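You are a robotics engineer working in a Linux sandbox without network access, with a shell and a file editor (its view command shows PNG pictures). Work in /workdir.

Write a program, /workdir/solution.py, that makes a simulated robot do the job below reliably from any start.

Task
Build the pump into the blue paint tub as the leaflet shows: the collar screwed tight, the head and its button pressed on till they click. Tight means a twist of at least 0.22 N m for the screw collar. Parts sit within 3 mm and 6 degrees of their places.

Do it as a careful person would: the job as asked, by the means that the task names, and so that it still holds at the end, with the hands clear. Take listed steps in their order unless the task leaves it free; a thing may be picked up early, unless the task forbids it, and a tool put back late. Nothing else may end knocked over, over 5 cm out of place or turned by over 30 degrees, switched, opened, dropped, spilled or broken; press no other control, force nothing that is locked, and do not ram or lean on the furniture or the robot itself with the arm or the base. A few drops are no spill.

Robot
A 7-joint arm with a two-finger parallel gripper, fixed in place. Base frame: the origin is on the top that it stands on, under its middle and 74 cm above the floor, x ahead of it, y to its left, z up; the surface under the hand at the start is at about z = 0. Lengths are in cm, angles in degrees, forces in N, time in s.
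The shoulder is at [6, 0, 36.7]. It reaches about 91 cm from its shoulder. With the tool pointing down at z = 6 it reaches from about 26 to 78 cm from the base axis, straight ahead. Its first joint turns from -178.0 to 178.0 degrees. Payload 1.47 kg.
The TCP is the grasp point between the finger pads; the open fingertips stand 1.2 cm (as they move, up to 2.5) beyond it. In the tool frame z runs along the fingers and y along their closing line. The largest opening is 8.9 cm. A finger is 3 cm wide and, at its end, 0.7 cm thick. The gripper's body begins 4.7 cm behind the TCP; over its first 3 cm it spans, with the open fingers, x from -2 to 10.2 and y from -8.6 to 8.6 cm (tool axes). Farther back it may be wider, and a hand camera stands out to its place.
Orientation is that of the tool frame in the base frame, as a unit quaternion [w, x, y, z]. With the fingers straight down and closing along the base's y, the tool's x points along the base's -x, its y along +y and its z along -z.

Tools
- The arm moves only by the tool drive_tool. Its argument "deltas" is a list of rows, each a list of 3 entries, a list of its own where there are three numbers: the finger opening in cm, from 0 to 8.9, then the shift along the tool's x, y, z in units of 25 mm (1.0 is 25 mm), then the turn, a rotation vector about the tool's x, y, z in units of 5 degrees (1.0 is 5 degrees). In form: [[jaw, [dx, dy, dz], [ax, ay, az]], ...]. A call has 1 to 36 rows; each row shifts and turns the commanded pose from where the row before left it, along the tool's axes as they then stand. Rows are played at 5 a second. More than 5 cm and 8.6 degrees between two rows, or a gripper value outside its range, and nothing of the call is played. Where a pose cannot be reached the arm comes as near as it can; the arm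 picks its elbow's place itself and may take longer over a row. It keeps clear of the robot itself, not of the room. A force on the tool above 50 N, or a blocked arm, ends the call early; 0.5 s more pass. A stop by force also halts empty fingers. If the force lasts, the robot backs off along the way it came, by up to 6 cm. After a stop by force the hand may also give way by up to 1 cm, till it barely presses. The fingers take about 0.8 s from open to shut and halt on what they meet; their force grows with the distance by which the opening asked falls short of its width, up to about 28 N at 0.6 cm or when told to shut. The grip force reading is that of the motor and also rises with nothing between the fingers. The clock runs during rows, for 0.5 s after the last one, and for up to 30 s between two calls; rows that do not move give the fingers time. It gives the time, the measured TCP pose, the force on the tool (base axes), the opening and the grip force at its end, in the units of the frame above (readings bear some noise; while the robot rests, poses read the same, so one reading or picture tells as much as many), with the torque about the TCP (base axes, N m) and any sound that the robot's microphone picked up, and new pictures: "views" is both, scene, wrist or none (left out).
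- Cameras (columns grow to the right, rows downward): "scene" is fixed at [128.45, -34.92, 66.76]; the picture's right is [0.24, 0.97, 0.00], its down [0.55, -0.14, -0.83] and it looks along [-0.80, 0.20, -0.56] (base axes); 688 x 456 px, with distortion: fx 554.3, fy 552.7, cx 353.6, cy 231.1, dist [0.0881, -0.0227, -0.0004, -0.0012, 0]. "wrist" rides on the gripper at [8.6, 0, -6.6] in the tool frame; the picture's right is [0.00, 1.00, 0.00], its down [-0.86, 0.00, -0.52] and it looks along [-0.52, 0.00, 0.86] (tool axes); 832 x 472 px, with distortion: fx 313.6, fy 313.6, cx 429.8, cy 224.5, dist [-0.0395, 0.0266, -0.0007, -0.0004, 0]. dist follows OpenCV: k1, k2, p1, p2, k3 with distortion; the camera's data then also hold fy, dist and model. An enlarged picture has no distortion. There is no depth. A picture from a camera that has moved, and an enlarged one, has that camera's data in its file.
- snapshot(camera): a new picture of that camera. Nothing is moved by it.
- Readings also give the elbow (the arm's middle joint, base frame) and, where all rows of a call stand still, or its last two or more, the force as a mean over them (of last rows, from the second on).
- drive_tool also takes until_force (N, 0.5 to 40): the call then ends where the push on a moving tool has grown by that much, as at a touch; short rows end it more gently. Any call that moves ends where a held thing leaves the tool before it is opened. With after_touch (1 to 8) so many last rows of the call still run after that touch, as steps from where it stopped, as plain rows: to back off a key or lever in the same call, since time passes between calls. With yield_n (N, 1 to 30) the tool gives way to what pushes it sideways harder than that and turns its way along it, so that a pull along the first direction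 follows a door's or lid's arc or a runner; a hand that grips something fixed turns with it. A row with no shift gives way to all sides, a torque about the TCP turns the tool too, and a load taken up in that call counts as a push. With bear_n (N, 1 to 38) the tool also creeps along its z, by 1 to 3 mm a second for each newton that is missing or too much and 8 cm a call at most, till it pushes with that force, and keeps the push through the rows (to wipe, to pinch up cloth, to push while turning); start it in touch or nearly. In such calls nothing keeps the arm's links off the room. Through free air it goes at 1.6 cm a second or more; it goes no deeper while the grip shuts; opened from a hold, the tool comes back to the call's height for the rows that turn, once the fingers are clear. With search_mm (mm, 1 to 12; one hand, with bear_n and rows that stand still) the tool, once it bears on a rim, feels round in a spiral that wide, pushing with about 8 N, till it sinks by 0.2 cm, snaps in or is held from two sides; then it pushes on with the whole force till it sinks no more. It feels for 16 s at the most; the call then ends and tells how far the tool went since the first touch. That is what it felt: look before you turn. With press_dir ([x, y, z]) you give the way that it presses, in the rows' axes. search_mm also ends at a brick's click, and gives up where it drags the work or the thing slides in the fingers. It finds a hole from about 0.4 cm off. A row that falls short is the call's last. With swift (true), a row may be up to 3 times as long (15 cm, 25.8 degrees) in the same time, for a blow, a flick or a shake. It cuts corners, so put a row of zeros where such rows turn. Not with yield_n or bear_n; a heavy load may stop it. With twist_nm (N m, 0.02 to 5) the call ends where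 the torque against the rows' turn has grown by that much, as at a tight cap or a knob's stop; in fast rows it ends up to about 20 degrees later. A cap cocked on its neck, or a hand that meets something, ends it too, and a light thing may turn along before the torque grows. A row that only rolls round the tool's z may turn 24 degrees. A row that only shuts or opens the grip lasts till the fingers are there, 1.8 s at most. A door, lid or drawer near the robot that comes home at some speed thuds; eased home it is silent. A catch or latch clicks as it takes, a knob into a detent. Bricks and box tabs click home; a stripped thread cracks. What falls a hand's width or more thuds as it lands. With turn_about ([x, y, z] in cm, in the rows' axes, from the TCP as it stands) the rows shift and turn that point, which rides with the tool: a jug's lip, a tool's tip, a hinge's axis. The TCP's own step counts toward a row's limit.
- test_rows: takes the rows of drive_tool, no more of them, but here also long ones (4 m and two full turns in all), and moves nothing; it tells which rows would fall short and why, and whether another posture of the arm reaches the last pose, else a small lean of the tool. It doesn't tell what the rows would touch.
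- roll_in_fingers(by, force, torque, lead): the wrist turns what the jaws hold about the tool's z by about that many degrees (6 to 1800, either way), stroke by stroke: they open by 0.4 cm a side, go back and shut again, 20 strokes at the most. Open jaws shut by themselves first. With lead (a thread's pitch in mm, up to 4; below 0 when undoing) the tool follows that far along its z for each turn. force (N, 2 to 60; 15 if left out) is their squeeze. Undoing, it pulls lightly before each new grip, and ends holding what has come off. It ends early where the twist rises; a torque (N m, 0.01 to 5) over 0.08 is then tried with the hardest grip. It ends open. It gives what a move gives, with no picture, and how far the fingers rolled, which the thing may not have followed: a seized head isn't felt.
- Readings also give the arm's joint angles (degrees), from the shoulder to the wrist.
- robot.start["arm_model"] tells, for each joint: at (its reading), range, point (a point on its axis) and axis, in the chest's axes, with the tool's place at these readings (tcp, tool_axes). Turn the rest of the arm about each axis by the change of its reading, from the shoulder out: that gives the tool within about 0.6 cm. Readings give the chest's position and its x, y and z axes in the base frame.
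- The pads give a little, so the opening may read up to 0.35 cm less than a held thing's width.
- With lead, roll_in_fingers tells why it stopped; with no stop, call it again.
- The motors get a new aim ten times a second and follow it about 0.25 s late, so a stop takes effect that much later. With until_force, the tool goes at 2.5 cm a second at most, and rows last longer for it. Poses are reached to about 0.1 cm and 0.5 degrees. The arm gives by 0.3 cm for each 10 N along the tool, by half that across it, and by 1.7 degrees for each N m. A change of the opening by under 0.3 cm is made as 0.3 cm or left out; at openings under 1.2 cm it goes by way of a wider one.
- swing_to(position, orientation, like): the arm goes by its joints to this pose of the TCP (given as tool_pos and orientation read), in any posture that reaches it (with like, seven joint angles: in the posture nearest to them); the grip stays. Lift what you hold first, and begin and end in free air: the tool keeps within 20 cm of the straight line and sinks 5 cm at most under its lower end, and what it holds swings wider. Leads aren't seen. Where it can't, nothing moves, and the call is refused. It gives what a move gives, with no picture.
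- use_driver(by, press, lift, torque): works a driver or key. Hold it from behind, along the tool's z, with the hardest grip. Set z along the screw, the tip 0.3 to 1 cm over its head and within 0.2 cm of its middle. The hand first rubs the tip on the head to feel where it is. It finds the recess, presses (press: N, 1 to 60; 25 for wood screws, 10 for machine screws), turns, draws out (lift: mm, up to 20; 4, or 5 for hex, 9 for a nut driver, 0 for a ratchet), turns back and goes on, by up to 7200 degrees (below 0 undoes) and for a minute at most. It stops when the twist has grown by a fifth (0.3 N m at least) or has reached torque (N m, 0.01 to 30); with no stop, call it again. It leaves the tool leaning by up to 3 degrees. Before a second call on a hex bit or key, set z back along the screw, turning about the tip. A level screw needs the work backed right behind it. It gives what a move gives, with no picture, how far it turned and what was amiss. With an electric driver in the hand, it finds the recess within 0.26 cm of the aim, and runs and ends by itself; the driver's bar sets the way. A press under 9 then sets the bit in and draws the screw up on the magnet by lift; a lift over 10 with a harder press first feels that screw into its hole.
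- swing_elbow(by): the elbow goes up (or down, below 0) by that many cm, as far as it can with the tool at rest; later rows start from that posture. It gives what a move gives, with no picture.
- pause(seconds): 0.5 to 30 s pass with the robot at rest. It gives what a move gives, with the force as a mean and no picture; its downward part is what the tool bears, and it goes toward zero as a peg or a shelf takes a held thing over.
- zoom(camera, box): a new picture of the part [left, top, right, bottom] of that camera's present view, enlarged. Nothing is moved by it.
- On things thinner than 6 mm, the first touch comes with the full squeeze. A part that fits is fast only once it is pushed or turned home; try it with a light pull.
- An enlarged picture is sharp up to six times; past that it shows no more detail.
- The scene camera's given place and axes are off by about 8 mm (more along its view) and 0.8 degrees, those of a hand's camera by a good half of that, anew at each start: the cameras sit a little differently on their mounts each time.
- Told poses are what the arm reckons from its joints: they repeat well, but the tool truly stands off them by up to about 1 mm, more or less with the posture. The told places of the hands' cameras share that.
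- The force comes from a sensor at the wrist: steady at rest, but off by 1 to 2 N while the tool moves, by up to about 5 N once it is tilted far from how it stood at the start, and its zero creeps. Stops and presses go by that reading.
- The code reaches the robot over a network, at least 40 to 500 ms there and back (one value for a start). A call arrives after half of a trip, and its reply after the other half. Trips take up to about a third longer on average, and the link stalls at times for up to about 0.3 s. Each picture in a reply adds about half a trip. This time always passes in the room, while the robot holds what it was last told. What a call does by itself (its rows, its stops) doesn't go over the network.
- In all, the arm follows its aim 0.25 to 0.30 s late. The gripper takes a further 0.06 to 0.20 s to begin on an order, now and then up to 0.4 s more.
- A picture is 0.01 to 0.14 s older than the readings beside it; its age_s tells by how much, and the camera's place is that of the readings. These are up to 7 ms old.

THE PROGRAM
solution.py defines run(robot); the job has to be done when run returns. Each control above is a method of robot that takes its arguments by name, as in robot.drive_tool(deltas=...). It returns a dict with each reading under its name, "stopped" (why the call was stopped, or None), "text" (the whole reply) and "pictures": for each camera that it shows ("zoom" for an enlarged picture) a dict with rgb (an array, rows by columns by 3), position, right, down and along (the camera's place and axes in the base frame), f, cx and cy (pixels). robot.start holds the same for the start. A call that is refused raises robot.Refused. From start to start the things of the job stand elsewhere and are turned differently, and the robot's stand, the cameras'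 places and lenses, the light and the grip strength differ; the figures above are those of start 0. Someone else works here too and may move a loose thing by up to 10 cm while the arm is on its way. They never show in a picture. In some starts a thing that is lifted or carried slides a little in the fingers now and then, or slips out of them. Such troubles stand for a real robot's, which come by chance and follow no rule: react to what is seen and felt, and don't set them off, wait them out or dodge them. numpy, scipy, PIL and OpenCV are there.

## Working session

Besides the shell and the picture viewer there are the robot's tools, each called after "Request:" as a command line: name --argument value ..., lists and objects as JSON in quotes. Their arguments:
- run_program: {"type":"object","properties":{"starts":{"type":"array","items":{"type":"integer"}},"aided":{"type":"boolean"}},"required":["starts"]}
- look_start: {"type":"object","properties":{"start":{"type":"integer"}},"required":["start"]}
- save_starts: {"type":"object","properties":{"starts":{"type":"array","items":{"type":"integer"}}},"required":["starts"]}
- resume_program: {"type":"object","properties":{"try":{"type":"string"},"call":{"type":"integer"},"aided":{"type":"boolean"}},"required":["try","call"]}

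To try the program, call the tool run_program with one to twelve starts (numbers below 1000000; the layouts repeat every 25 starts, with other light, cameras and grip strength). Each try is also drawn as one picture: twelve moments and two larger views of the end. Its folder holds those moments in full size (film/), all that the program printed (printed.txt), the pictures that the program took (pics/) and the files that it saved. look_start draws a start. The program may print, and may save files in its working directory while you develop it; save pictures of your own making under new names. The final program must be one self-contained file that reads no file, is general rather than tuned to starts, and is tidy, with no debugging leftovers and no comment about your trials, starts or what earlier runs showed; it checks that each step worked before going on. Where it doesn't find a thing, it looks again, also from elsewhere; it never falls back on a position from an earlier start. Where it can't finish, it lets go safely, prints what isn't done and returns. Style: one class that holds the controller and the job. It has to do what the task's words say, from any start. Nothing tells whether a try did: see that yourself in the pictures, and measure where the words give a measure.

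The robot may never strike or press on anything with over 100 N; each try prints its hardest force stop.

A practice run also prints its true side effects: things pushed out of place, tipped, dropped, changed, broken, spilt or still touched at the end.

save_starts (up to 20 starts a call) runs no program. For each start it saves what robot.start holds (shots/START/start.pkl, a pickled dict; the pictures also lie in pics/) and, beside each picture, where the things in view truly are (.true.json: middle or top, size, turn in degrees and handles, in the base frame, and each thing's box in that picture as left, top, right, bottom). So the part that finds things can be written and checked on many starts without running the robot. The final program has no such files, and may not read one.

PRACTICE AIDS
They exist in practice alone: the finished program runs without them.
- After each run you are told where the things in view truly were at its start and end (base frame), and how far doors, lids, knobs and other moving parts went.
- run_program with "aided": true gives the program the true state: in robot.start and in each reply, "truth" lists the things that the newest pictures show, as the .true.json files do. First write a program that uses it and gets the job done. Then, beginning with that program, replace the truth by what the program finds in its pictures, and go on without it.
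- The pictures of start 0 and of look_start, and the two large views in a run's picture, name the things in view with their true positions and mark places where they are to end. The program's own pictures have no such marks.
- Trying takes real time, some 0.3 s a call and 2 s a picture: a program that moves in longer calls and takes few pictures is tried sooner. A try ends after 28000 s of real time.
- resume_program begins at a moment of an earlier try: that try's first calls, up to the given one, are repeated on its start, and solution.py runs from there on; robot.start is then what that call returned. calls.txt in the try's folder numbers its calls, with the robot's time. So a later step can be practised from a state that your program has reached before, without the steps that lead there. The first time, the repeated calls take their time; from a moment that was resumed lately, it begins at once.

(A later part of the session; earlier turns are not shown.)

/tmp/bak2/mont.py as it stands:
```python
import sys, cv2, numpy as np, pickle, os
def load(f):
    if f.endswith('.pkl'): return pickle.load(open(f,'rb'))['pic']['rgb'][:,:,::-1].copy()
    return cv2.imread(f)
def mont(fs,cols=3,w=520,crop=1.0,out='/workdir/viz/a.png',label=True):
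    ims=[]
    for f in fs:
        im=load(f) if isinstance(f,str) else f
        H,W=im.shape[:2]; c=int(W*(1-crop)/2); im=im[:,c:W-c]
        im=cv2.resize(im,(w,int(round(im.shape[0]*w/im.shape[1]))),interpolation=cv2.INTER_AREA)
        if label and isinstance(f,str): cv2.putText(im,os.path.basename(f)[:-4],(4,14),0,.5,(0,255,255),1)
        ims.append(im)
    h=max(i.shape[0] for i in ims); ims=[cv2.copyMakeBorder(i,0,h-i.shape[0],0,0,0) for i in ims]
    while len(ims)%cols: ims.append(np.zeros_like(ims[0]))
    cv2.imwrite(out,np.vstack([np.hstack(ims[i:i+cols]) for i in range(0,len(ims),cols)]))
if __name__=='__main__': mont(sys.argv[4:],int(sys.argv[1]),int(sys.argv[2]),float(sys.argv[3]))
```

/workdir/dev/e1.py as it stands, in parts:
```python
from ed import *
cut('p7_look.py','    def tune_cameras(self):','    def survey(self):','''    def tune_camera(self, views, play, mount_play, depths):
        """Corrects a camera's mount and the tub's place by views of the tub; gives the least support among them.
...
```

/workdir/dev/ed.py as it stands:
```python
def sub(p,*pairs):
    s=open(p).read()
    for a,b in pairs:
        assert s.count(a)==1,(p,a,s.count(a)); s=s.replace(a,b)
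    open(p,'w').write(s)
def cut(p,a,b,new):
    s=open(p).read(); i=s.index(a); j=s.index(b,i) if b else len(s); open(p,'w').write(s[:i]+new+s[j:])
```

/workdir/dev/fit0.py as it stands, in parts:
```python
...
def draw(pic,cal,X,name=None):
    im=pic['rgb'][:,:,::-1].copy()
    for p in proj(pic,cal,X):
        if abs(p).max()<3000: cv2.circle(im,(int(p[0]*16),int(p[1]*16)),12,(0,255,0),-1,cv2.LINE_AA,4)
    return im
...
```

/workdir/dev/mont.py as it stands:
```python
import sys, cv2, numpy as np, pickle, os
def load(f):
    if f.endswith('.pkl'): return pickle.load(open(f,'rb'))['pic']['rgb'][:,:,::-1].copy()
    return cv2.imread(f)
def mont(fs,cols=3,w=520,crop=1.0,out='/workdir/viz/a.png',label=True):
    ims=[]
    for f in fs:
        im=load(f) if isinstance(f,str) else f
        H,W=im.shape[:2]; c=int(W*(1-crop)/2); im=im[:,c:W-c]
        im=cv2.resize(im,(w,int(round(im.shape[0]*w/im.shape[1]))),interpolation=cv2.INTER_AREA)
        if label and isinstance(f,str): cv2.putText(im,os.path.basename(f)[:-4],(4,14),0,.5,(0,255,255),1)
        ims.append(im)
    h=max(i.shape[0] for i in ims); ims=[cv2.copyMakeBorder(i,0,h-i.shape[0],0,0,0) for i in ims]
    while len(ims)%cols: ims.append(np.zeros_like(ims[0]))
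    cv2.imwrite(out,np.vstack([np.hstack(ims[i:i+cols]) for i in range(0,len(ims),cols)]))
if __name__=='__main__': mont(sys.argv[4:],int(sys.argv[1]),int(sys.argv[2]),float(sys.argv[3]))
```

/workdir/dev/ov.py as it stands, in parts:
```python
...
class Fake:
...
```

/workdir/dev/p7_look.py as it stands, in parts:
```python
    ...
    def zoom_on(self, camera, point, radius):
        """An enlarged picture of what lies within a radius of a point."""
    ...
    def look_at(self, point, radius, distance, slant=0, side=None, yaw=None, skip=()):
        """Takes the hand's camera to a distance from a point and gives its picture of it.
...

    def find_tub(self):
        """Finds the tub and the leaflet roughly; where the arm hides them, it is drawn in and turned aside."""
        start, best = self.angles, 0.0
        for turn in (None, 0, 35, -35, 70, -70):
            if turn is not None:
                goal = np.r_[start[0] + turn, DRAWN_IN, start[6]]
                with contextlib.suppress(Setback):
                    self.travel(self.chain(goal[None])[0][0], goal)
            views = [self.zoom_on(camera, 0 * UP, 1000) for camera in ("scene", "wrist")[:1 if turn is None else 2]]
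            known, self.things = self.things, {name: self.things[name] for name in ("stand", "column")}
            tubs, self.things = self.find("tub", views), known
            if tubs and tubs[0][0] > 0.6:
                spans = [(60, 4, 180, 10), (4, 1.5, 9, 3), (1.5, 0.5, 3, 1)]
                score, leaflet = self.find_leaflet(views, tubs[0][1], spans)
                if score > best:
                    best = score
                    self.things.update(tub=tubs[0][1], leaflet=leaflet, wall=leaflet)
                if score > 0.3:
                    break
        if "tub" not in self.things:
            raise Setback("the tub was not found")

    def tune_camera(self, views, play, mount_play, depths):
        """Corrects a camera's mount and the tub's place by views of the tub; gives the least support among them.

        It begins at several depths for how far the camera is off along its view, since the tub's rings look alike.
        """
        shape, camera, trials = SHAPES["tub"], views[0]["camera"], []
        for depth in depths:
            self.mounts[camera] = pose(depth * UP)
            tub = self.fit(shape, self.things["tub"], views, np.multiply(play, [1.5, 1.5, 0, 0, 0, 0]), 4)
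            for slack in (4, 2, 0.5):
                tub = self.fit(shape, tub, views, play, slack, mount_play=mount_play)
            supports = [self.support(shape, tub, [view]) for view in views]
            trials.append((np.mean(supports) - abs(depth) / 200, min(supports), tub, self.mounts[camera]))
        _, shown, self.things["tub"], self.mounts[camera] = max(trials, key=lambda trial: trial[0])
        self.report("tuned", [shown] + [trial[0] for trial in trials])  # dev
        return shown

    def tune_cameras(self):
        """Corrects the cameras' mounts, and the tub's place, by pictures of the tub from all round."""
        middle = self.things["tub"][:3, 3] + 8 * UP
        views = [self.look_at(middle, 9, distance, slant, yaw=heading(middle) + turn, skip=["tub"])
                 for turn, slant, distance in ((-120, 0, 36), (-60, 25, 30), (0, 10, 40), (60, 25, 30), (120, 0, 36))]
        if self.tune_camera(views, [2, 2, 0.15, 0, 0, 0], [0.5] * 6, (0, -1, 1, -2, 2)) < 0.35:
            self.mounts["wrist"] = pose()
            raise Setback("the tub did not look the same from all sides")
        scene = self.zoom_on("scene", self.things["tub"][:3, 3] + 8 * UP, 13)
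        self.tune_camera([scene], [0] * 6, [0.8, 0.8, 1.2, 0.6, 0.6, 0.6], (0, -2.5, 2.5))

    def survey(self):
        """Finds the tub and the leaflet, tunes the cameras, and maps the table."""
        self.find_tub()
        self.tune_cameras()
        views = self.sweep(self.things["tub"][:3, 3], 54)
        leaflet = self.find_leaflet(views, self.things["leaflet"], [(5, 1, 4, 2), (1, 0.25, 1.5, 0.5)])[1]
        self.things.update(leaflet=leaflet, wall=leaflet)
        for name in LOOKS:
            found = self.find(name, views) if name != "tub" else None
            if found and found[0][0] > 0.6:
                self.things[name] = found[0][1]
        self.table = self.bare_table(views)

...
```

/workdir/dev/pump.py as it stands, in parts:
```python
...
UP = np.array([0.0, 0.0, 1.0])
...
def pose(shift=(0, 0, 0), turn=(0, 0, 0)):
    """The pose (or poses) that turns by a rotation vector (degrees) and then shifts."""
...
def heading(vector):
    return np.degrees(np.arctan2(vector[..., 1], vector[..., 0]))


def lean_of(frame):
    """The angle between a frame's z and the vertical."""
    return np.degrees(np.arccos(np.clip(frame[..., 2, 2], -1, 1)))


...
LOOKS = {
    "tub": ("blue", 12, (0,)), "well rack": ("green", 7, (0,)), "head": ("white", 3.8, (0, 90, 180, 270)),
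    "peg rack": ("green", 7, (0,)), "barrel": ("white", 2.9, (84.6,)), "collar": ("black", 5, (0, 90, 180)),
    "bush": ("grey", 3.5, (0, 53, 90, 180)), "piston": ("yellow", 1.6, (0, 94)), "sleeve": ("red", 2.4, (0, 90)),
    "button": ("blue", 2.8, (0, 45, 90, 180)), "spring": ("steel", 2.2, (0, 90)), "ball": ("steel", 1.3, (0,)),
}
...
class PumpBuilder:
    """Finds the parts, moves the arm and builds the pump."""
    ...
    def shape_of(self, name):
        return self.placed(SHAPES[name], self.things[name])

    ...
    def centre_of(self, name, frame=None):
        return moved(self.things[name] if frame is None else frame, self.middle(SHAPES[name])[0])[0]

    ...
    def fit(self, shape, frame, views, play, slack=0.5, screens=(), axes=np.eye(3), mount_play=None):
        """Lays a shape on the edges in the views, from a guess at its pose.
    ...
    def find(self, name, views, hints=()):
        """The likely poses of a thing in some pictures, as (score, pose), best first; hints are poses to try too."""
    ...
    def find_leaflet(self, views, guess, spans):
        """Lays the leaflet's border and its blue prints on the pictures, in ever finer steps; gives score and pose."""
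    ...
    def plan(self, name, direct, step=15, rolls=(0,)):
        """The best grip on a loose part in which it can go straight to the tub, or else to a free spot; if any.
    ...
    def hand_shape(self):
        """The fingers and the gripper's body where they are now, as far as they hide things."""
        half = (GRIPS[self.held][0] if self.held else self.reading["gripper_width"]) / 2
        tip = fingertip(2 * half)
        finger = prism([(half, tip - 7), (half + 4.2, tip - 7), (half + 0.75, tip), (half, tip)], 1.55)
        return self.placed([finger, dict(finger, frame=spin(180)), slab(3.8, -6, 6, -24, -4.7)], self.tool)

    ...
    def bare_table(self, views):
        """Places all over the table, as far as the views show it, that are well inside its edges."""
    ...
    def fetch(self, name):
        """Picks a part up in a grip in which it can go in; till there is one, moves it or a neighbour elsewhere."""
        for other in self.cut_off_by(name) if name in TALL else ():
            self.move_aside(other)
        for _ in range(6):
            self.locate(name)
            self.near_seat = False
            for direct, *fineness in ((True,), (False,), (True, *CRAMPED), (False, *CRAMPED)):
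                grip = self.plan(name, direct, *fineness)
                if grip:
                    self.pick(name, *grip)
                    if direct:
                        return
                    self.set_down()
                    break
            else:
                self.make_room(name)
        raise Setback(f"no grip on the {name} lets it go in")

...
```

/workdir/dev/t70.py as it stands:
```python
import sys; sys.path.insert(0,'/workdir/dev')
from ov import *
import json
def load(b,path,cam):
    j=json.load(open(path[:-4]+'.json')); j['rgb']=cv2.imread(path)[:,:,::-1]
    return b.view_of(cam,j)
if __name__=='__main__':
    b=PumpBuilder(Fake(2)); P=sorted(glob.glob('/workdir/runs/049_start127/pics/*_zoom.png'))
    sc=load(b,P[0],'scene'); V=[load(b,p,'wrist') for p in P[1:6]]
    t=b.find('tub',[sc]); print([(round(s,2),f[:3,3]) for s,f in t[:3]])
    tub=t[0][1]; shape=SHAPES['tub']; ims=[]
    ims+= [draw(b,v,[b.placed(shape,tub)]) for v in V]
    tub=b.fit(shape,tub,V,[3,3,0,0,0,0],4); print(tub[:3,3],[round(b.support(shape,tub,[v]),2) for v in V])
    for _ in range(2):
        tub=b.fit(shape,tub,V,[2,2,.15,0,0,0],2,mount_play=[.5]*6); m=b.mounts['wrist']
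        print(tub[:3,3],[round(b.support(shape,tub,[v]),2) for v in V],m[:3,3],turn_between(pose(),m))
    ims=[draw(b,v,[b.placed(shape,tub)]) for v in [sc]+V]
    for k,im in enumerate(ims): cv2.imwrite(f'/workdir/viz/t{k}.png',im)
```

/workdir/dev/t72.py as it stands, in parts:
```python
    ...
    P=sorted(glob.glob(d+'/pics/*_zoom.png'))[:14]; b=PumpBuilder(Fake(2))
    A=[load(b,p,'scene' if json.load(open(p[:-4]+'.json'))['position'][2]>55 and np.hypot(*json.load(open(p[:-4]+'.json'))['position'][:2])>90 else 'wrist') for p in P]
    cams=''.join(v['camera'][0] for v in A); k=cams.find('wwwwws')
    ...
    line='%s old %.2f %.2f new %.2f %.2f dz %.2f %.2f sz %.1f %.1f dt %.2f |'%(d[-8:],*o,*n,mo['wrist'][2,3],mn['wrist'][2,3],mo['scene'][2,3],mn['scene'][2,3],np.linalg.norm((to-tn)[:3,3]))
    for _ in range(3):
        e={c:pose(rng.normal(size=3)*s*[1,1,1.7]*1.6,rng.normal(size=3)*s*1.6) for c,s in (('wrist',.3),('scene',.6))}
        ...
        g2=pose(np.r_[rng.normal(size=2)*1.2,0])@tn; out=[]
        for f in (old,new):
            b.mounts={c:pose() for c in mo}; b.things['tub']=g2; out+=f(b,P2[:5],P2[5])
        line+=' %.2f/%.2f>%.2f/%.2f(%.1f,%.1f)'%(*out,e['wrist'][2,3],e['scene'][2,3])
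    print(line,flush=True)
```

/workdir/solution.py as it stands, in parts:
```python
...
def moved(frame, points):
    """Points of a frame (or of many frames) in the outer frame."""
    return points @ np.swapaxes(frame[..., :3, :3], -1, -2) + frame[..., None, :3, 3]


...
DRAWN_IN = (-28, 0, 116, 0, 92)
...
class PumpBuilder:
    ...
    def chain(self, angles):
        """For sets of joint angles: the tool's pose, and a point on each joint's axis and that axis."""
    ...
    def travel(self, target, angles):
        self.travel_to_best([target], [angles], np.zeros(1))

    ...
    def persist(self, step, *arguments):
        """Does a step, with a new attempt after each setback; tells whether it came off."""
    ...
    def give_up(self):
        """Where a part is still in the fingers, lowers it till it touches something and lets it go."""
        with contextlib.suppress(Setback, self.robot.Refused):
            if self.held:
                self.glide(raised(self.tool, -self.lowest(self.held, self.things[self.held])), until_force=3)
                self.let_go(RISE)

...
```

```bash
cd /workdir/dev && cat > e2.py <<'E'
from ed import *
sub('p7_look.py',('''            tub = self.fit(shape, self.things["tub"], views, np.multiply(play, [1.5, 1.5, 0, 0, 0, 0]), 4)
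            for slack in (4, 2, 0.5):
''','''            tub = self.fit(shape, self.things["tub"], views, [*play[:2], 0, 0, 0, 0], 4)
            for slack in (6, 2, 0.5):
'''),
('''        middle = self.things["tub"][:3, 3] + 8 * UP
        views = [''','''        rough = self.things["tub"][:3, 3]
        found = self.find("tub", [self.look_at(rough + 8 * UP, 20, 42, skip=["tub"])])
        if found and found[0][0] > 0.5:
            for name in ("tub", "leaflet", "wall"):
                self.things[name] = pose(found[0][1][:3, 3] - rough) @ self.things[name]
        middle = self.things["tub"][:3, 3] + 8 * UP
        views = ['''),
('+ 8 * UP, 13)','+ 8 * UP, 14)'))
E
python e2.py && python - <<'E'
s=open('/workdir/dev/t72.py').read()
s=s.replace("""json.load(open(p[:-4]+'.json'))['position'][2]>55 and np.hypot(*json.load(open(p[:-4]+'.json'))['position'][:2])>90""","""json.load(open(p[:-4]+'.json'))['position']==json.load(open(P[0][:-4]+'.json'))['position']""")
s=s.replace("for f in (old,new):","for f in (new,):").replace("' %.2f/%.2f>%.2f/%.2f(%.1f,%.1f)'%(*out,e['wrist'][2,3],e['scene'][2,3])","' %.2f/%.2f'%tuple(out)+'!!'*int(min(out[0]-n[0],out[1]-n[1])<-.08)").replace("range(3)","range(6)")
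open('/workdir/dev/t72.py','w').write(s)
E
(OMP_NUM_THREADS=1 timeout 570 python t72.py 0 > /tmp/o0 2>&1 &) ; sleep 3; OMP_NUM_THREADS=1 timeout 570 python t72.py 1 > /tmp/o1 2>&1; cat /tmp/o0 /tmp/o1 | cut -c1-170
```

```text
start120 old 0.74 0.85 new 0.75 0.85 dz -0.15 -0.15 sz -0.3 -0.3 dt 0.00 | 0.74/0.85 0.74/0.85 0.74/0.85 0.74/0.85 0.75/0.85 0.74/0.85
_start72 old 0.82 0.78 new 0.82 0.78 dz 0.26 0.26 sz -1.4 -1.4 dt 0.00 | 0.82/0.78 0.82/0.77 0.82/0.78 0.82/0.78 0.82/0.78 0.82/0.79
_start96 old 0.81 0.84 new 0.82 0.83 dz 0.82 0.82 sz 0.1 0.1 dt 0.00 | 0.81/0.83 0.81/0.83 0.81/0.84 0.81/0.83 0.81/0.83 0.81/0.83
_start98 old 0.81 0.81 new 0.81 0.81 dz -0.72 -0.73 sz -0.6 -0.6 dt 0.00 | 0.81/0.81 0.81/0.81 0.81/0.81 0.82/0.82 0.81/0.81 0.80/0.81
start102 old 0.83 0.85 new 0.83 0.85 dz -0.40 -0.40 sz 0.4 0.4 dt 0.00 | 0.83/0.85 0.83/0.86 0.83/0.84 0.83/0.85 0.82/0.86 0.83/0.85
start105 old 0.78 0.83 new 0.78 0.83 dz 0.09 0.09 sz -0.1 -0.1 dt 0.00 | 0.79/0.83 0.78/0.83 0.78/0.83 0.78/0.83 0.79/0.83 0.78/0.83
start107 old 0.67 0.77 new 0.67 0.76 dz 0.01 0.01 sz -0.3 -0.3 dt 0.00 | 0.67/0.76 0.67/0.77 0.68/0.78 0.66/0.75 0.67/0.77 0.66/0.77
start109 old 0.80 0.80 new 0.80 0.80 dz 0.15 0.15 sz 0.2 0.2 dt 0.00 | 0.80/0.81 0.80/0.81 0.80/0.82 0.80/0.81 0.80/0.80 0.80/0.80
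start111 old 0.80 0.82 new 0.80 0.83 dz 0.06 0.06 sz -1.4 -1.4 dt 0.00 | 0.80/0.83 0.80/0.83 0.80/0.83 0.80/0.83 0.80/0.83 0.80/0.83
start113 old 0.81 0.83 new 0.81 0.83 dz -0.60 -0.60 sz -1.0 -1.0 dt 0.00 | 0.81/0.83 0.81/0.83 0.81/0.83 0.81/0.83 0.81/0.83 0.81/0.83
start115 old 0.78 0.80 new 0.78 0.80 dz 0.31 0.31 sz -1.5 -1.5 dt 0.00 | 0.78/0.80 0.78/0.80 0.78/0.80 0.78/0.80 0.78/0.80 0.79/0.80
start117 old 0.81 0.81 new 0.80 0.80 dz 0.12 0.12 sz -0.8 -0.8 dt 0.00 | 0.81/0.80 0.81/0.80 0.81/0.80 0.81/0.80 0.81/0.80 0.81/0.80
start119 old 0.70 0.82 new 0.70 0.82 dz -0.45 -0.45 sz 0.7 0.7 dt 0.00 | 0.70/0.82 0.70/0.81 0.70/0.82 0.70/0.81 0.70/0.81 0.70/0.82
start122 old 0.62 0.80 new 0.62 0.80 dz -0.08 -0.08 sz -1.1 -1.1 dt 0.00 | 0.62/0.80 0.61/0.80 0.62/0.80 0.62/0.81 0.62/0.80 0.62/0.80
start124 old 0.63 0.78 new 0.62 0.78 dz 0.02 0.02 sz 0.8 0.8 dt 0.00 | 0.62/0.78 0.63/0.77 0.63/0.78 0.62/0.79 0.62/0.78 0.62/0.77
_start71 old 0.71 0.25 new 0.71 0.09 dz -0.11 -0.11 sz 0.3 -1.1 dt 0.00 | 0.71/0.19 0.71/0.19 0.71/0.14 0.72/0.13 0.71/0.20 0.71/0.13
_start95 old 0.76 0.79 new 0.76 0.80 dz -0.11 -0.11 sz 0.1 0.2 dt 0.00 | 0.76/0.80 0.77/0.80 0.77/0.80 0.76/0.80 0.76/0.80 0.76/0.80
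_start97 old 0.76 0.82 new 0.76 0.83 dz -0.65 -0.65 sz 2.2 2.2 dt 0.00 | 0.76/0.82 0.76/0.83 0.76/0.83 0.77/0.83 0.77/0.83 0.76/0.82
_start99 old 0.74 0.83 new 0.74 0.83 dz 0.91 0.91 sz -1.4 -1.4 dt 0.00 | 0.74/0.83 0.74/0.81 0.74/0.84 0.74/0.84 0.73/0.84 0.73/0.84
start104 old 0.78 0.80 new 0.78 0.80 dz 0.33 0.33 sz -0.5 -0.5 dt 0.00 | 0.78/0.80 0.77/0.80 0.78/0.80 0.77/0.80 0.78/0.80 0.78/0.81
start106 old 0.72 0.82 new 0.72 0.82 dz -0.45 -0.45 sz -2.4 -2.4 dt 0.00 | 0.73/0.82 0.73/0.82 0.72/0.82 0.72/0.82 0.73/0.83 0.72/0.82
start108 old 0.72 0.84 new 0.72 0.83 dz 0.07 0.07 sz 1.5 1.6 dt 0.00 | 0.72/0.84 0.72/0.82 0.72/0.84 0.72/0.84 0.72/0.83 0.72/0.83
start110 old 0.80 0.80 new 0.80 0.79 dz -0.13 -0.13 sz 1.8 1.8 dt 0.00 | 0.80/0.80 0.80/0.80 0.80/0.80 0.80/0.80 0.80/0.78 0.80/0.80
start112 old 0.76 0.82 new 0.76 0.83 dz -0.09 -0.09 sz -0.3 -0.3 dt 0.00 | 0.77/0.83 0.77/0.82 0.77/0.83 0.76/0.82 0.76/0.83 0.76/0.83
start114 old 0.81 0.77 new 0.82 0.78 dz 0.09 0.10 sz -2.1 -2.1 dt 0.00 | 0.82/0.78 0.81/0.80 0.82/0.78 0.82/0.78 0.82/0.79 0.81/0.78
start116 old 0.70 0.79 new 0.70 0.79 dz 0.75 0.75 sz -0.4 -0.4 dt 0.00 | 0.71/0.79 0.71/0.79 0.71/0.79 0.71/0.79 0.70/0.79 0.69/0.79
start118 old 0.56 0.83 new 0.56 0.83 dz 0.35 0.35 sz -1.4 -1.4 dt 0.00 | 0.55/0.83 0.55/0.83 0.55/0.83 0.56/0.83 0.55/0.83 0.55/0.83
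start121 old 0.75 0.79 new 0.75 0.79 dz 0.01 0.01 sz -0.3 -0.3 dt 0.00 | 0.74/0.79 0.75/0.79 0.75/0.79 0.74/0.79 0.75/0.79 0.75/0.79
start123 old 0.75 0.80 new 0.74 0.81 dz -0.07 -0.07 sz -1.6 -1.6 dt 0.00 | 0.75/0.81 0.74/0.81 0.74/0.81 0.75/0.81 0.74/0.85 0.75/0.81
start125 old 0.80 0.83 new 0.79 0.83 dz 0.34 0.34 sz -0.5 -0.5 dt 0.00 | 0.79/0.83 0.79/0.83 0.79/0.83 0.79/0.83 0.77/0.82 0.79/0.83
start127 old 0.26 0.81 new 0.73 0.81 dz -0.44 -1.68 sz 0.9 0.7 dt 0.45 | 0.73/0.81 0.73/0.81 0.73/0.82 0.73/0.82 0.73/0.83 0.73/0.82
```

```bash
cd /workdir && P=$(ls runs/046_start71/pics/*_zoom.png | head -8); python dev/mont.py 4 400 1 $P; grep -E 'tuned|survey|stack' runs/046_start71/log.txt | head -12; grep -h -m1 "stack \['scene'\]" runs/*/log.txt | awk '{for(i=1;i<=NF;i++) if($i ~ /\]$/ && i>2){print $(i+1); break}}' | sort -n | head -20 | xargs
```

```text
[16|22|22|v1] tuned [0.97 0.71 0.9  0.79 0.91]
[37|45|162|v1] survey 6 views; mounts [-0.29 -0.15 -0.11 -0.06 -0.12  0.46] [ 0.62 -0.2   0.33  0.26  0.74 -0.14]
   stack ['scene'] [-0.05  0.01] 0.00 err [-0.    0.03  0.09] 
   stack ['wrist'] [-0.03  0.06] 0.89 err [0.01 0.09 0.09] lea
   stack ['scene'] [ 0.62 -0.5 ] 0.04 err [ 0.64 -0.41  0.09] 
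   stack ['wrist'] [ 0.01 -0.13] 0.85 err [ 0.02 -0.04  0.09] 
   stack ['wrist', 'scene'] [-0.   -0.02] 0.77 err [ 0.02 -0.06  0.09] 
   stack ['wrist', 'scene'] [0.02 0.07] 0.59 err [0.04 0.02 0.09] lea
   stack ['scene'] [0.02 0.04] 0.64 err [ 0.03 -0.02  0.09] 
   stack ['scene'] [0. 0.] 0.00 err [ 0.02 -0.06  0.09] 
   stack ['wrist'] [0.01 0.12] 0.76 err [0.02 0.07 0.09] lea
   stack ['wrist', 'scene'] [-0.07 -0.02] 0.71 err [-0.05  0.05  0.09] 
0.00 0.41 0.43 0.51 0.51 0.60 0.74 0.75 0.75 0.76 0.76 0.76 0.77 0.77 0.77 0.77 0.78 0.78 0.78 0.78
```

View /workdir/viz/a.png

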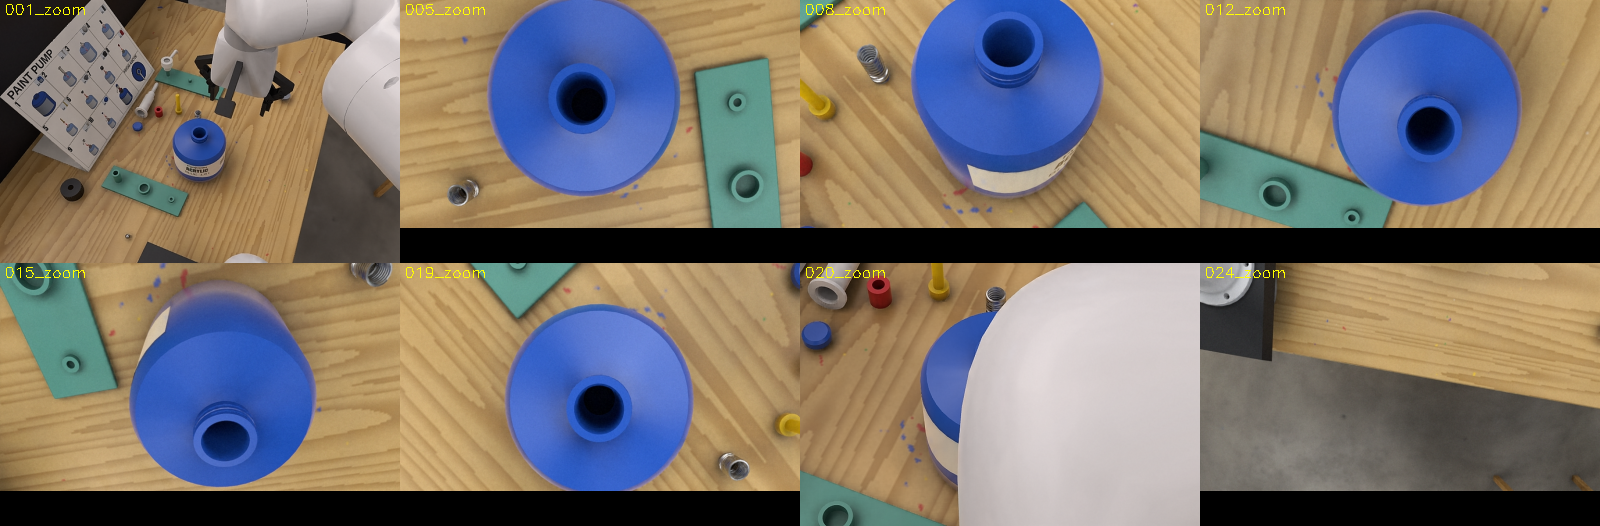

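```bash
cd /workdir/dev && cat > e3.py <<'E'
from ed import *
cut('p7_look.py','    def find_tub(self):','            known, self.things = self.things, {name','''    def standing_aside(self):
        """Leaves the arm where it is, then draws it in and turns it aside, ever farther; tells if it has moved."""
        start = self.angles
        yield False
        for turn in (0, 35, -35, 70, -70):
            goal = np.r_[start[0] + turn, DRAWN_IN, start[6]]
            with contextlib.suppress(Setback):
                self.travel(self.chain(goal[None])[0][0], goal)
            yield True

    def find_tub(self):
        """Finds the tub and the leaflet roughly, with the arm out of the way if it hides them."""
        best = 0.0
        for aside in self.standing_aside():
            views = [self.zoom_on(camera, 0 * UP, 1000) for camera in ("scene", "wrist")[:1 + aside]]
''')
cut('p7_look.py','        scene = self.zoom_on("scene", self.things["tub"][:3, 3] + 8 * UP, 14)','    def survey','''        best = 0.0, pose()
        for _ in self.standing_aside():
            scene = self.zoom_on("scene", self.things["tub"][:3, 3] + 8 * UP, 14)
            shown = self.tune_camera([scene], [0] * 6, [0.8, 0.8, 1.2, 0.6, 0.6, 0.6], (0, -2.5, 2.5))
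            best = max(best, (shown, self.mounts["scene"]), key=lambda each: each[0])
            self.mounts["scene"] = best[1]
            if shown > 0.65:
                break

''')
E
python e3.py && sed -n '/def standing_aside/,/def bare_table/p' p7_look.py && cat > rshort.py <<'E'
from log import *
import json
CFG=json.load(open('/workdir/dev/cfg.json'))
class Short(Log):
    shoved=0
    def plan_shove(s,n):
        s.shoved+=1
        if s.shoved>CFG.get('shoves',99): raise KeyboardInterrupt
        return super().plan_shove(n)
def run(robot):
    b=Short(robot)
    try:
        if not b.persist(b.survey): return
        for n in CFG['steps']:
            b.tried,b.near_seat,b.clicked=[],False,False
            if not b.persist(b.build_in,n): pump.print('FAILED',n); b.give_up(); return
        pump.print('DONE')
    except BaseException: pump.print(traceback.format_exc())
E
echo '{"steps":["barrel"],"shoves":3}' > cfg.json; cd .. && printf "import sys; sys.path.insert(0,'/workdir/dev')\nfrom rshort import run\n" > solution.py
```

```text
    def standing_aside(self):
        """Leaves the arm where it is, then draws it in and turns it aside, ever farther; tells if it has moved."""
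        start = self.angles
        yield False
        for turn in (0, 35, -35, 70, -70):
            goal = np.r_[start[0] + turn, DRAWN_IN, start[6]]
            with contextlib.suppress(Setback):
                self.travel(self.chain(goal[None])[0][0], goal)
            yield True

    def find_tub(self):
        """Finds the tub and the leaflet roughly, with the arm out of the way if it hides them."""
        best = 0.0
        for aside in self.standing_aside():
            views = [self.zoom_on(camera, 0 * UP, 1000) for camera in ("scene", "wrist")[:1 + aside]]
            known, self.things = self.things, {name: self.things[name] for name in ("stand", "column")}
            tubs, self.things = self.find("tub", views), known
            if tubs and tubs[0][0] > 0.6:
                spans = [(60, 4, 180, 10), (4, 1.5, 9, 3), (1.5, 0.5, 3, 1)]
                score, leaflet = self.find_leaflet(views, tubs[0][1], spans)
                if score > best:
                    best = score
                    self.things.update(tub=tubs[0][1], leaflet=leaflet, wall=leaflet)
                if score > 0.3:
                    break
        if "tub" not in self.things:
            raise Setback("the tub was not found")

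    def tune_camera(self, views, play, mount_play, depths):
        """Corrects a camera's mount and the tub's place by views of the tub; gives the least support among them.

        It begins at several depths for how far the camera is off along its view, since the tub's rings look alike.
        """
        shape, camera, trials = SHAPES["tub"], views[0]["camera"], []
        for depth in depths:
            self.mounts[camera] = pose(depth * UP)
            tub = self.fit(shape, self.things["tub"], views, [*play[:2], 0, 0, 0, 0], 4)
            for slack in (6, 2, 0.5):
                tub = self.fit(shape, tub, views, play, slack, mount_play=mount_play)
            supports = [self.support(shape, tub, [view]) for view in views]
            trials.append((np.mean(supports) - abs(depth) / 200, min(supports), tub, self.mounts[camera]))
        _, shown, self.things["tub"], self.mounts[camera] = max(trials, key=lambda trial: trial[0])
        self.report("tuned", [shown] + [trial[0] for trial in trials])  # dev
        return shown

    def tune_cameras(self):
        """Corrects the cameras' mounts, and the tub's place, by pictures of the tub from all round."""
        rough = self.things["tub"][:3, 3]
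        found = self.find("tub", [self.look_at(rough + 8 * UP, 20, 42, skip=["tub"])])
        if found and found[0][0] > 0.5:
            for name in ("tub", "leaflet", "wall"):
                self.things[name] = pose(found[0][1][:3, 3] - rough) @ self.things[name]
        middle = self.things["tub"][:3, 3] + 8 * UP
        views = [self.look_at(middle, 9, distance, slant, yaw=heading(middle) + turn, skip=["tub"])
                 for turn, slant, distance in ((-120, 0, 36), (-60, 25, 30), (0, 10, 40), (60, 25, 30), (120, 0, 36))]
        if self.tune_camera(views, [2, 2, 0.15, 0, 0, 0], [0.5] * 6, (0, -1, 1, -2, 2)) < 0.35:
            self.mounts["wrist"] = pose()
            raise Setback("the tub did not look the same from all sides")
        best = 0.0, pose()
        for _ in self.standing_aside():
            scene = self.zoom_on("scene", self.things["tub"][:3, 3] + 8 * UP, 14)
            shown = self.tune_camera([scene], [0] * 6, [0.8, 0.8, 1.2, 0.6, 0.6, 0.6], (0, -2.5, 2.5))
            best = max(best, (shown, self.mounts["scene"]), key=lambda each: each[0])
            self.mounts["scene"] = best[1]
            if shown > 0.65:
                break

    def survey(self):
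        """Finds the tub and the leaflet, tunes the cameras, and maps the table."""
        self.find_tub()
        self.tune_cameras()
        views = self.sweep(self.things["tub"][:3, 3], 54)
        leaflet = self.find_leaflet(views, self.things["leaflet"], [(5, 1, 4, 2), (1, 0.25, 1.5, 0.5)])[1]
        self.things.update(leaflet=leaflet, wall=leaflet)
        for name in LOOKS:
            found = self.find(name, views) if name != "tub" else None
            if found and found[0][0] > 0.6:
                self.things[name] = found[0][1]
        self.table = self.bare_table(views)

    def bare_table(self, views):
```

Request:
run_program --starts '[126,127,71]' --aided true

```text
start 126: the program ran to its end; ended at 135 s after 83 calls; force stops 0; side effects: none; picture: runs/050_start126/film.png
truly, at the start (base frame, cm): blue paint tub middle [51.9, 22.8, 7.5], turned 56.0 degrees; pump barrel middle [28.4, 46.8, 1.5], turned 85.0 degrees; pump spring middle [83.7, 28.6, 2.0], turned 119.0 degrees; pump piston middle [34.3, 15.5, 4.3], turned -106.0 degrees; guide bush middle [51.8, 41.9, 1.0], turned 155.0 degrees; lock sleeve middle [74.2, 9.3, 1.3], turned -153.0 degrees; screw collar middle [16.7, 48.5, 1.5], turned -4.0 degrees; pump head middle [74.3, 33.2, 5.6], turned 85.0 degrees; blue button middle [18.0, 31.8, 0.9], turned 52.0 degrees; well rack middle [28.0, 31.0, 2.4], turned 0.0 degrees; peg rack middle [70.5, 25.5, 2.7], turned -5.0 degrees; leaflet middle [48.0, 57.7, 13.3], turned 0.0 degrees
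truly, at the end (base frame, cm): blue paint tub middle [51.9, 22.8, 7.5], turned 56.0 degrees; pump barrel middle [52.0, 22.8, 8.5], turned -161.0 degrees; valve ball middle [19.4, 25.3, 0.7], turned -131.0 degrees; pump spring middle [83.7, 28.6, 2.0], turned 119.0 degrees; pump piston middle [34.3, 15.5, 4.3], turned -106.0 degrees; guide bush middle [51.8, 41.9, 1.0], turned 155.0 degrees; lock sleeve middle [74.2, 9.3, 1.3], turned -153.0 degrees; pump head middle [74.3, 33.2, 5.6], turned 85.0 degrees; blue button middle [18.0, 31.8, 0.9], turned 52.0 degrees; peg rack middle [70.5, 25.5, 2.7], turned -5.0 degrees; well rack middle [28.0, 31.0, 2.4], turned 0.0 degrees; leaflet middle [48.0, 57.7, 13.3], turned 0.0 degrees
[83|134|174|v8] DONE

start 127: the program ran to its end; ended at 226 s after 108 calls; force stops 0; side effects: none; picture: runs/050_start127/film.png
truly, at the start (base frame, cm): blue paint tub middle [44.3, 24.0, 7.5], turned 4.0 degrees; pump barrel middle [48.5, 41.0, 1.5], turned 93.0 degrees; valve ball middle [31.3, 19.2, 0.7], turned 38.0 degrees; pump spring middle [51.4, 37.4, 2.0], turned 47.0 degrees; pump piston middle [37.2, 36.6, 4.3], turned -3.0 degrees; guide bush middle [63.1, 28.1, 1.8], turned -33.0 degrees; lock sleeve middle [56.6, 14.5, 1.3], turned 171.0 degrees; screw collar middle [18.9, 11.2, 1.5], turned -15.0 degrees; pump head middle [71.1, 33.4, 5.6], turned 76.0 degrees; blue button middle [13.4, 45.8, 0.9], turned 41.0 degrees; well rack middle [23.0, 31.0, 2.4], turned 0.0 degrees; leaflet middle [44.2, 55.7, 13.3], turned 1.0 degrees
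truly, at the end (base frame, cm): blue paint tub middle [44.3, 24.0, 7.5], turned 4.0 degrees; pump barrel middle [44.2, 24.0, 8.5], turned 68.0 degrees; valve ball middle [31.3, 19.2, 0.7], turned 38.0 degrees; pump spring middle [51.4, 37.4, 2.0], turned 47.0 degrees; pump piston middle [37.2, 36.6, 4.3], turned -3.0 degrees; guide bush middle [63.1, 28.1, 1.8], turned -33.0 degrees; lock sleeve middle [56.6, 14.5, 1.3], turned 171.0 degrees; screw collar middle [18.9, 11.2, 1.5], turned -15.0 degrees; pump head middle [71.1, 33.4, 5.6], turned 76.0 degrees; blue button middle [13.4, 45.8, 0.9], turned 41.0 degrees; well rack middle [23.0, 31.0, 2.4], turned 0.0 degrees; peg rack middle [66.0, 26.4, 2.7], turned -14.0 degrees; leaflet middle [44.2, 55.7, 13.3], turned 1.0 degrees
[108|224|251|v12] DONE

start 71: the program ran to its end; ended at 138 s after 90 calls; force stops 0; side effects: none; picture: runs/050_start71/film.png
truly, at the start (base frame, cm): blue paint tub middle [42.0, 20.6, 7.5], turned -73.0 degrees; pump barrel middle [56.8, 43.9, 1.5], turned -85.0 degrees; valve ball middle [15.1, 29.1, 0.7], turned 49.0 degrees; pump spring middle [55.4, 26.5, 2.0], turned -44.0 degrees; pump piston middle [56.0, 33.2, 4.3], turned -35.0 degrees; guide bush middle [74.0, 3.9, 1.0], turned -169.0 degrees; lock sleeve middle [52.9, 38.6, 1.3], turned 76.0 degrees; screw collar middle [20.5, 48.6, 1.5], turned 55.0 degrees; pump head middle [71.7, 42.7, 5.6], turned 90.0 degrees; blue button middle [45.7, 42.3, 0.9], turned 59.0 degrees; well rack middle [28.0, 31.0, 2.4], turned 0.0 degrees
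truly, at the end (base frame, cm): blue paint tub middle [42.0, 20.6, 7.5], turned -73.0 degrees; pump barrel middle [42.0, 20.7, 8.5], turned -103.0 degrees; valve ball middle [15.1, 29.1, 0.7], turned 49.0 degrees; pump spring middle [55.4, 26.5, 2.0], turned -44.0 degrees; pump piston middle [56.0, 33.2, 4.3], turned -35.0 degrees; lock sleeve middle [52.9, 38.6, 1.3], turned 76.0 degrees; screw collar middle [20.5, 48.6, 1.5], turned 55.0 degrees; pump head middle [71.7, 42.7, 5.6], turned 90.0 degrees; blue button middle [45.7, 42.3, 0.9], turned 59.0 degrees; well rack middle [28.0, 31.0, 2.4], turned 0.0 degrees; peg rack middle [68.5, 34.7, 2.7], turned 0.0 degrees; leaflet middle [48.0, 57.7, 13.3], turned 0.0 degrees
[90|138|179|v10] DONE
```

```bash
cd /workdir && for s in 126 127 71; do echo == $s; grep -vE 'stack|entry' runs/050_start$s/log.txt | cut -c1-170; done
```

```text
== 126
[19|24|27|v1] tuned [0.77 0.89 0.89 0.89 0.23 0.28]
[20|24|30|v1] tuned [0.76 0.76 0.75 0.74]
[39|49|97|v1] survey 6 views; mounts [-0.06 -0.37  0.32  0.18 -0.09 -0.56] [-0.2  -0.01 -0.41 -0.23  0.48 -0.99]
    tub err [ 0.06 -0.08  0.03] lean 0/0
[39|49|97|v2] == barrel 262 245
[46|87|125|v3] locate barrel 1.26 ['0.78@84', '0.77@84', '0.22@93'] [35.33 46.14  0.82] err [ 0.04 -0.05 -0.  ] lean 84/85
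   plan barrel direct  lean 80 [ 0.    0.96 11.66] 0.6s
[51|98|133|v5] pick barrel sup 0.89 d 0.07 err [ 0.01  0.01 -0.  ] lean 85/85 tool lean 5
[69|120|157|v6] held barrel sup ['0.84', '0.88'] err [-0.09 -0.12  0.03] lean 0/0 slid [0.01 0.15 0.13] [ 0. -0.  0.] | tub err [ 0.07 -0.07  0.03] lean 0/0
   lowered z 5.53 want 5.58 [ 0.2 -0.1 -0.3] None
[83|134|174|v7] seated barrel 0.90/0.93 [-0.04 -0.13  1.48] err [-0.11 -0.16 -0.07] lean 0/0
[83|134|174|v8] !! DONE
== 127
[19|33|32|v1] tuned [0.75 0.85 0.84 0.24 0.84 0.17]
[20|33|35|v1] tuned [0.82 0.82 0.81 0.81]
[36|64|96|v1] survey 5 views; mounts [-0.43 -0.27 -1.65 -0.06 -0.21  0.75] [-0.37 -0.68  1.01 -0.01  0.1  -0.65]
    tub err [ 0.11 -0.07 -0.02] lean 0/0
[36|64|96|v2] == barrel 263 123
[43|104|125|v3] locate barrel 1.32 ['0.82@85', '0.34@86'] [41.78 40.68  0.83] err [ 0.2  -0.01 -0.01] lean 85/85
   plan barrel direct  NONE 0.3s
   plan barrel REGRASP  lean 100 [0.   1.66 6.24] 3.3s
[48|118|139|v5] pick barrel sup 0.80 d 0.05 err [ 0.15 -0.02 -0.  ] lean 84/85 tool lean 16
[69|161|183|v6] locate barrel 1.29 ['0.87@85'] [53.57  0.76  0.84] err [ 0.06 -0.08  0.  ] lean 85/85
   plan barrel direct  lean 70 [ 0.    1.09 11.46] 0.5s
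[73|168|189|v8] pick barrel sup 0.87 d 0.05 err [ 0.05 -0.03 -0.02] lean 85/85 tool lean 14
[93|201|225|v10] held barrel sup ['0.86', '0.93'] err [ 0.08 -0.04 -0.01] lean 1/1 slid [-0.13 -0.03  0.07] [-0.2  1.2 -0.5] | tub err [ 0.11 -0.07 -0.02] lean 0/0
   lowered z 6.06 want 5.96 [ 0.   0.  -0.2] None
[108|224|251|v11] seated barrel 0.85/0.97 [0.07 0.11 1.5 ] err [ 0.24  0.01 -0.05] lean 0/0
[108|224|251|v12] !! DONE
== 71
[19|24|26|v1] tuned [0.77 0.86 0.85 0.86 0.85 0.3 ]
[20|24|29|v1] tuned [0.07 0.07 0.05 0.07]
[23|30|32|v1] tuned [0.82 0.82 0.81 0.81]
[47|59|105|v1] survey 7 views; mounts [-0.37 -0.09 -0.1   0.05  0.01  0.63] [0.79 0.48 0.93 0.68 0.61 0.04]
    tub err [0.04 0.02 0.11] lean 0/0
[47|59|105|v2] == barrel 262 260
[54|98|134|v4] locate barrel 1.30 ['0.89@85', '0.33@94'] [63.77 44.57  0.95] err [0.08 0.03 0.08] lean 85/85
   plan barrel direct  lean 90 [0.   0.98 9.6 ] 0.5s
[58|105|140|v6] pick barrel sup 0.88 d 0.06 err [ 0.07 -0.02  0.06] lean 85/85 tool lean 5
[75|123|160|v8] held barrel sup ['0.87', '0.82'] err [-0.05 -0.05  0.12] lean 0/0 slid [ 0.05 -0.14 -0.08] [0.  0.3 0.4] | tub err [0.04 0.02 0.11] lean 0/0
   lowered z 7.18 want 7.21 [-0.4  0.2  0.3] None
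[90|138|178|v9] seated barrel 0.96/0.82 [ 0.04 -0.08  1.59] err [ 0.06 -0.16  0.04] lean 0/0
[90|138|179|v10] !! DONE
```

```bash
cd /workdir/dev && cat > t74.py <<'E'
from t70 import *
PumpBuilder.report=lambda *a:0
def replay(d,start):
    f=Fake(0); f.start=pickle.load(open(start,'rb')); b=PumpBuilder(f)
    P=sorted(glob.glob(d+'/pics/*_zoom.png')); p0=json.load(open(P[0][:-4]+'.json'))['position']
    def get(p):
        cam='scene' if json.load(open(p[:-4]+'.json'))['position']==p0 else 'wrist'; v=load(b,p,cam)
        if cam=='wrist': b.tool=v['told']@np.linalg.inv(b.cameras['wrist']['told'])
        return dict(v,hand=b.hand_shape())
    return b,[get(p) for p in P[:16]]
if __name__=='__main__':
    b,A=replay('/workdir/runs/049_start126','/workdir/runs/050_start126/start.pkl'); print(''.join(v['camera'][0] for v in A))
    g=b.find('tub',[A[0]])[0][1]; sc,lf=b.find_leaflet([A[0]],g,[(60,4,180,10),(4,1.5,9,3),(1.5,.5,3,1)]); print(g[:3,3],sc,lf[:3,3],heading(lf[:3,0]))
    b.things.update(tub=g,leaflet=lf,wall=lf)
    print(b.tune_camera(A[1:6],[2,2,.15,0,0,0],[.5]*6,(0,)),b.tune_camera([A[6]],[0]*6,[.8,.8,1.2,.6,.6,.6],(0,)))
    V=A[7:11]; sc,lf=b.find_leaflet(V,lf,[(5,1,4,2),(1,.25,1.5,.5)]); print(sc,lf[:3,3],heading(lf[:3,0])); b.things.update(leaflet=lf,wall=lf)
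    for n in LOOKS:
        if n=='tub': continue
        F=b.find(n,V); print(n,[(round(s,2),b.centre_of(n,f),round(float(lean_of(f)))) for s,f in F[:3]])
        if F and F[0][0]>.6: b.things[n]=F[0][1]
    b.table=b.bare_table(V); pickle.dump((b.things,b.mounts,b.table),open('/tmp/m126.pkl','wb'))
    for k,v in enumerate(V+A[12:14]): cv2.imwrite(f'/workdir/viz/t{k}.png',draw(b,v,[b.shape_of(n) for n in b.things if n not in('wall','column','stand')]))
    print(b.plan('barrel',True) is not None)
E
OMP_NUM_THREADS=1 python t74.py; cd ..; python dev/mont.py 2 800 1 viz/t[0-5].png
```

```text
swwwwwswwwwswwww
[50.86 22.08 -0.  ] 0.5340616852045059 [48.03 56.7  -0.  ] -1.3376396005966866e-15
0.7653373076402127 0.8131140045841642
0.24267709255218506 [46.78 57.7  -0.  ] -0.5000000000000016
well rack [(0.83, array([28.02, 31.18,  2.39]), 0), (0.82, array([28.07, 31.12,  2.4 ]), 0), (0.75, array([28.03, 31.22,  2.4 ]), 0)]
head [(1.31, array([74.25, 32.95,  5.66]), 3), (1.0, array([73.97, 34.13,  1.99]), 1), (0.8, array([73.16, 34.72,  1.79]), 178)]
peg rack [(0.91, array([70.74, 25.21,  2.65]), 0), (0.9, array([70.76, 25.28,  2.65]), 0), (0.89, array([70.75, 25.21,  2.65]), 0)]
barrel [(1.22, array([28.27, 46.84,  1.55]), 85), (0.61, array([26.78, 46.86,  1.52]), 85), (0.4, array([48.88, 46.26,  1.63]), 83)]
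collar [(1.26, array([16.57, 48.33,  1.49]), 0), (1.02, array([16.57, 48.33,  1.5 ]), 180), (np.float64(0.61), array([16.7 , 47.87,  2.65]), 93)]
bush [(np.float64(0.92), array([51.74, 42.2 ,  1.  ]), 0), (np.float64(0.85), array([51.56, 41.46,  1.01]), 0), (np.float64(0.78), array([52.09, 42.54,  1.21]), 55)]
piston [(0.91, array([33.96, 15.77,  4.27]), 0), (0.89, array([33.96, 15.77,  4.27]), 0), (0.71, array([36.51, 13.34,  0.82]), 94)]
sleeve [(1.19, array([74.42,  9.19,  1.3 ]), 0), (0.79, array([74.62,  9.1 ,  1.2 ]), 90), (0.73, array([74.65,  9.05,  1.2 ]), 91)]
button [(0.96, array([18.09, 31.6 ,  0.71]), 44), (0.92, array([17.86, 31.79,  0.84]), 0), (0.91, array([18.05, 31.52,  0.55]), 44)]
spring [(0.83, array([83.69, 28.87,  1.96]), 0), (np.float64(0.39), array([100.92, -11.42,   1.02]), 90), (np.float64(0.37), array([ 61.32, -11.73,   1.96]), 0)]
ball [(np.float32(0.82), array([19.48, 25.19,  0.33]), 0), (np.float32(0.79), array([19.43, 25.24,  0.42]), 0), (np.float64(0.36), array([68.12, 48.38,  0.65]), 0)]
False
```

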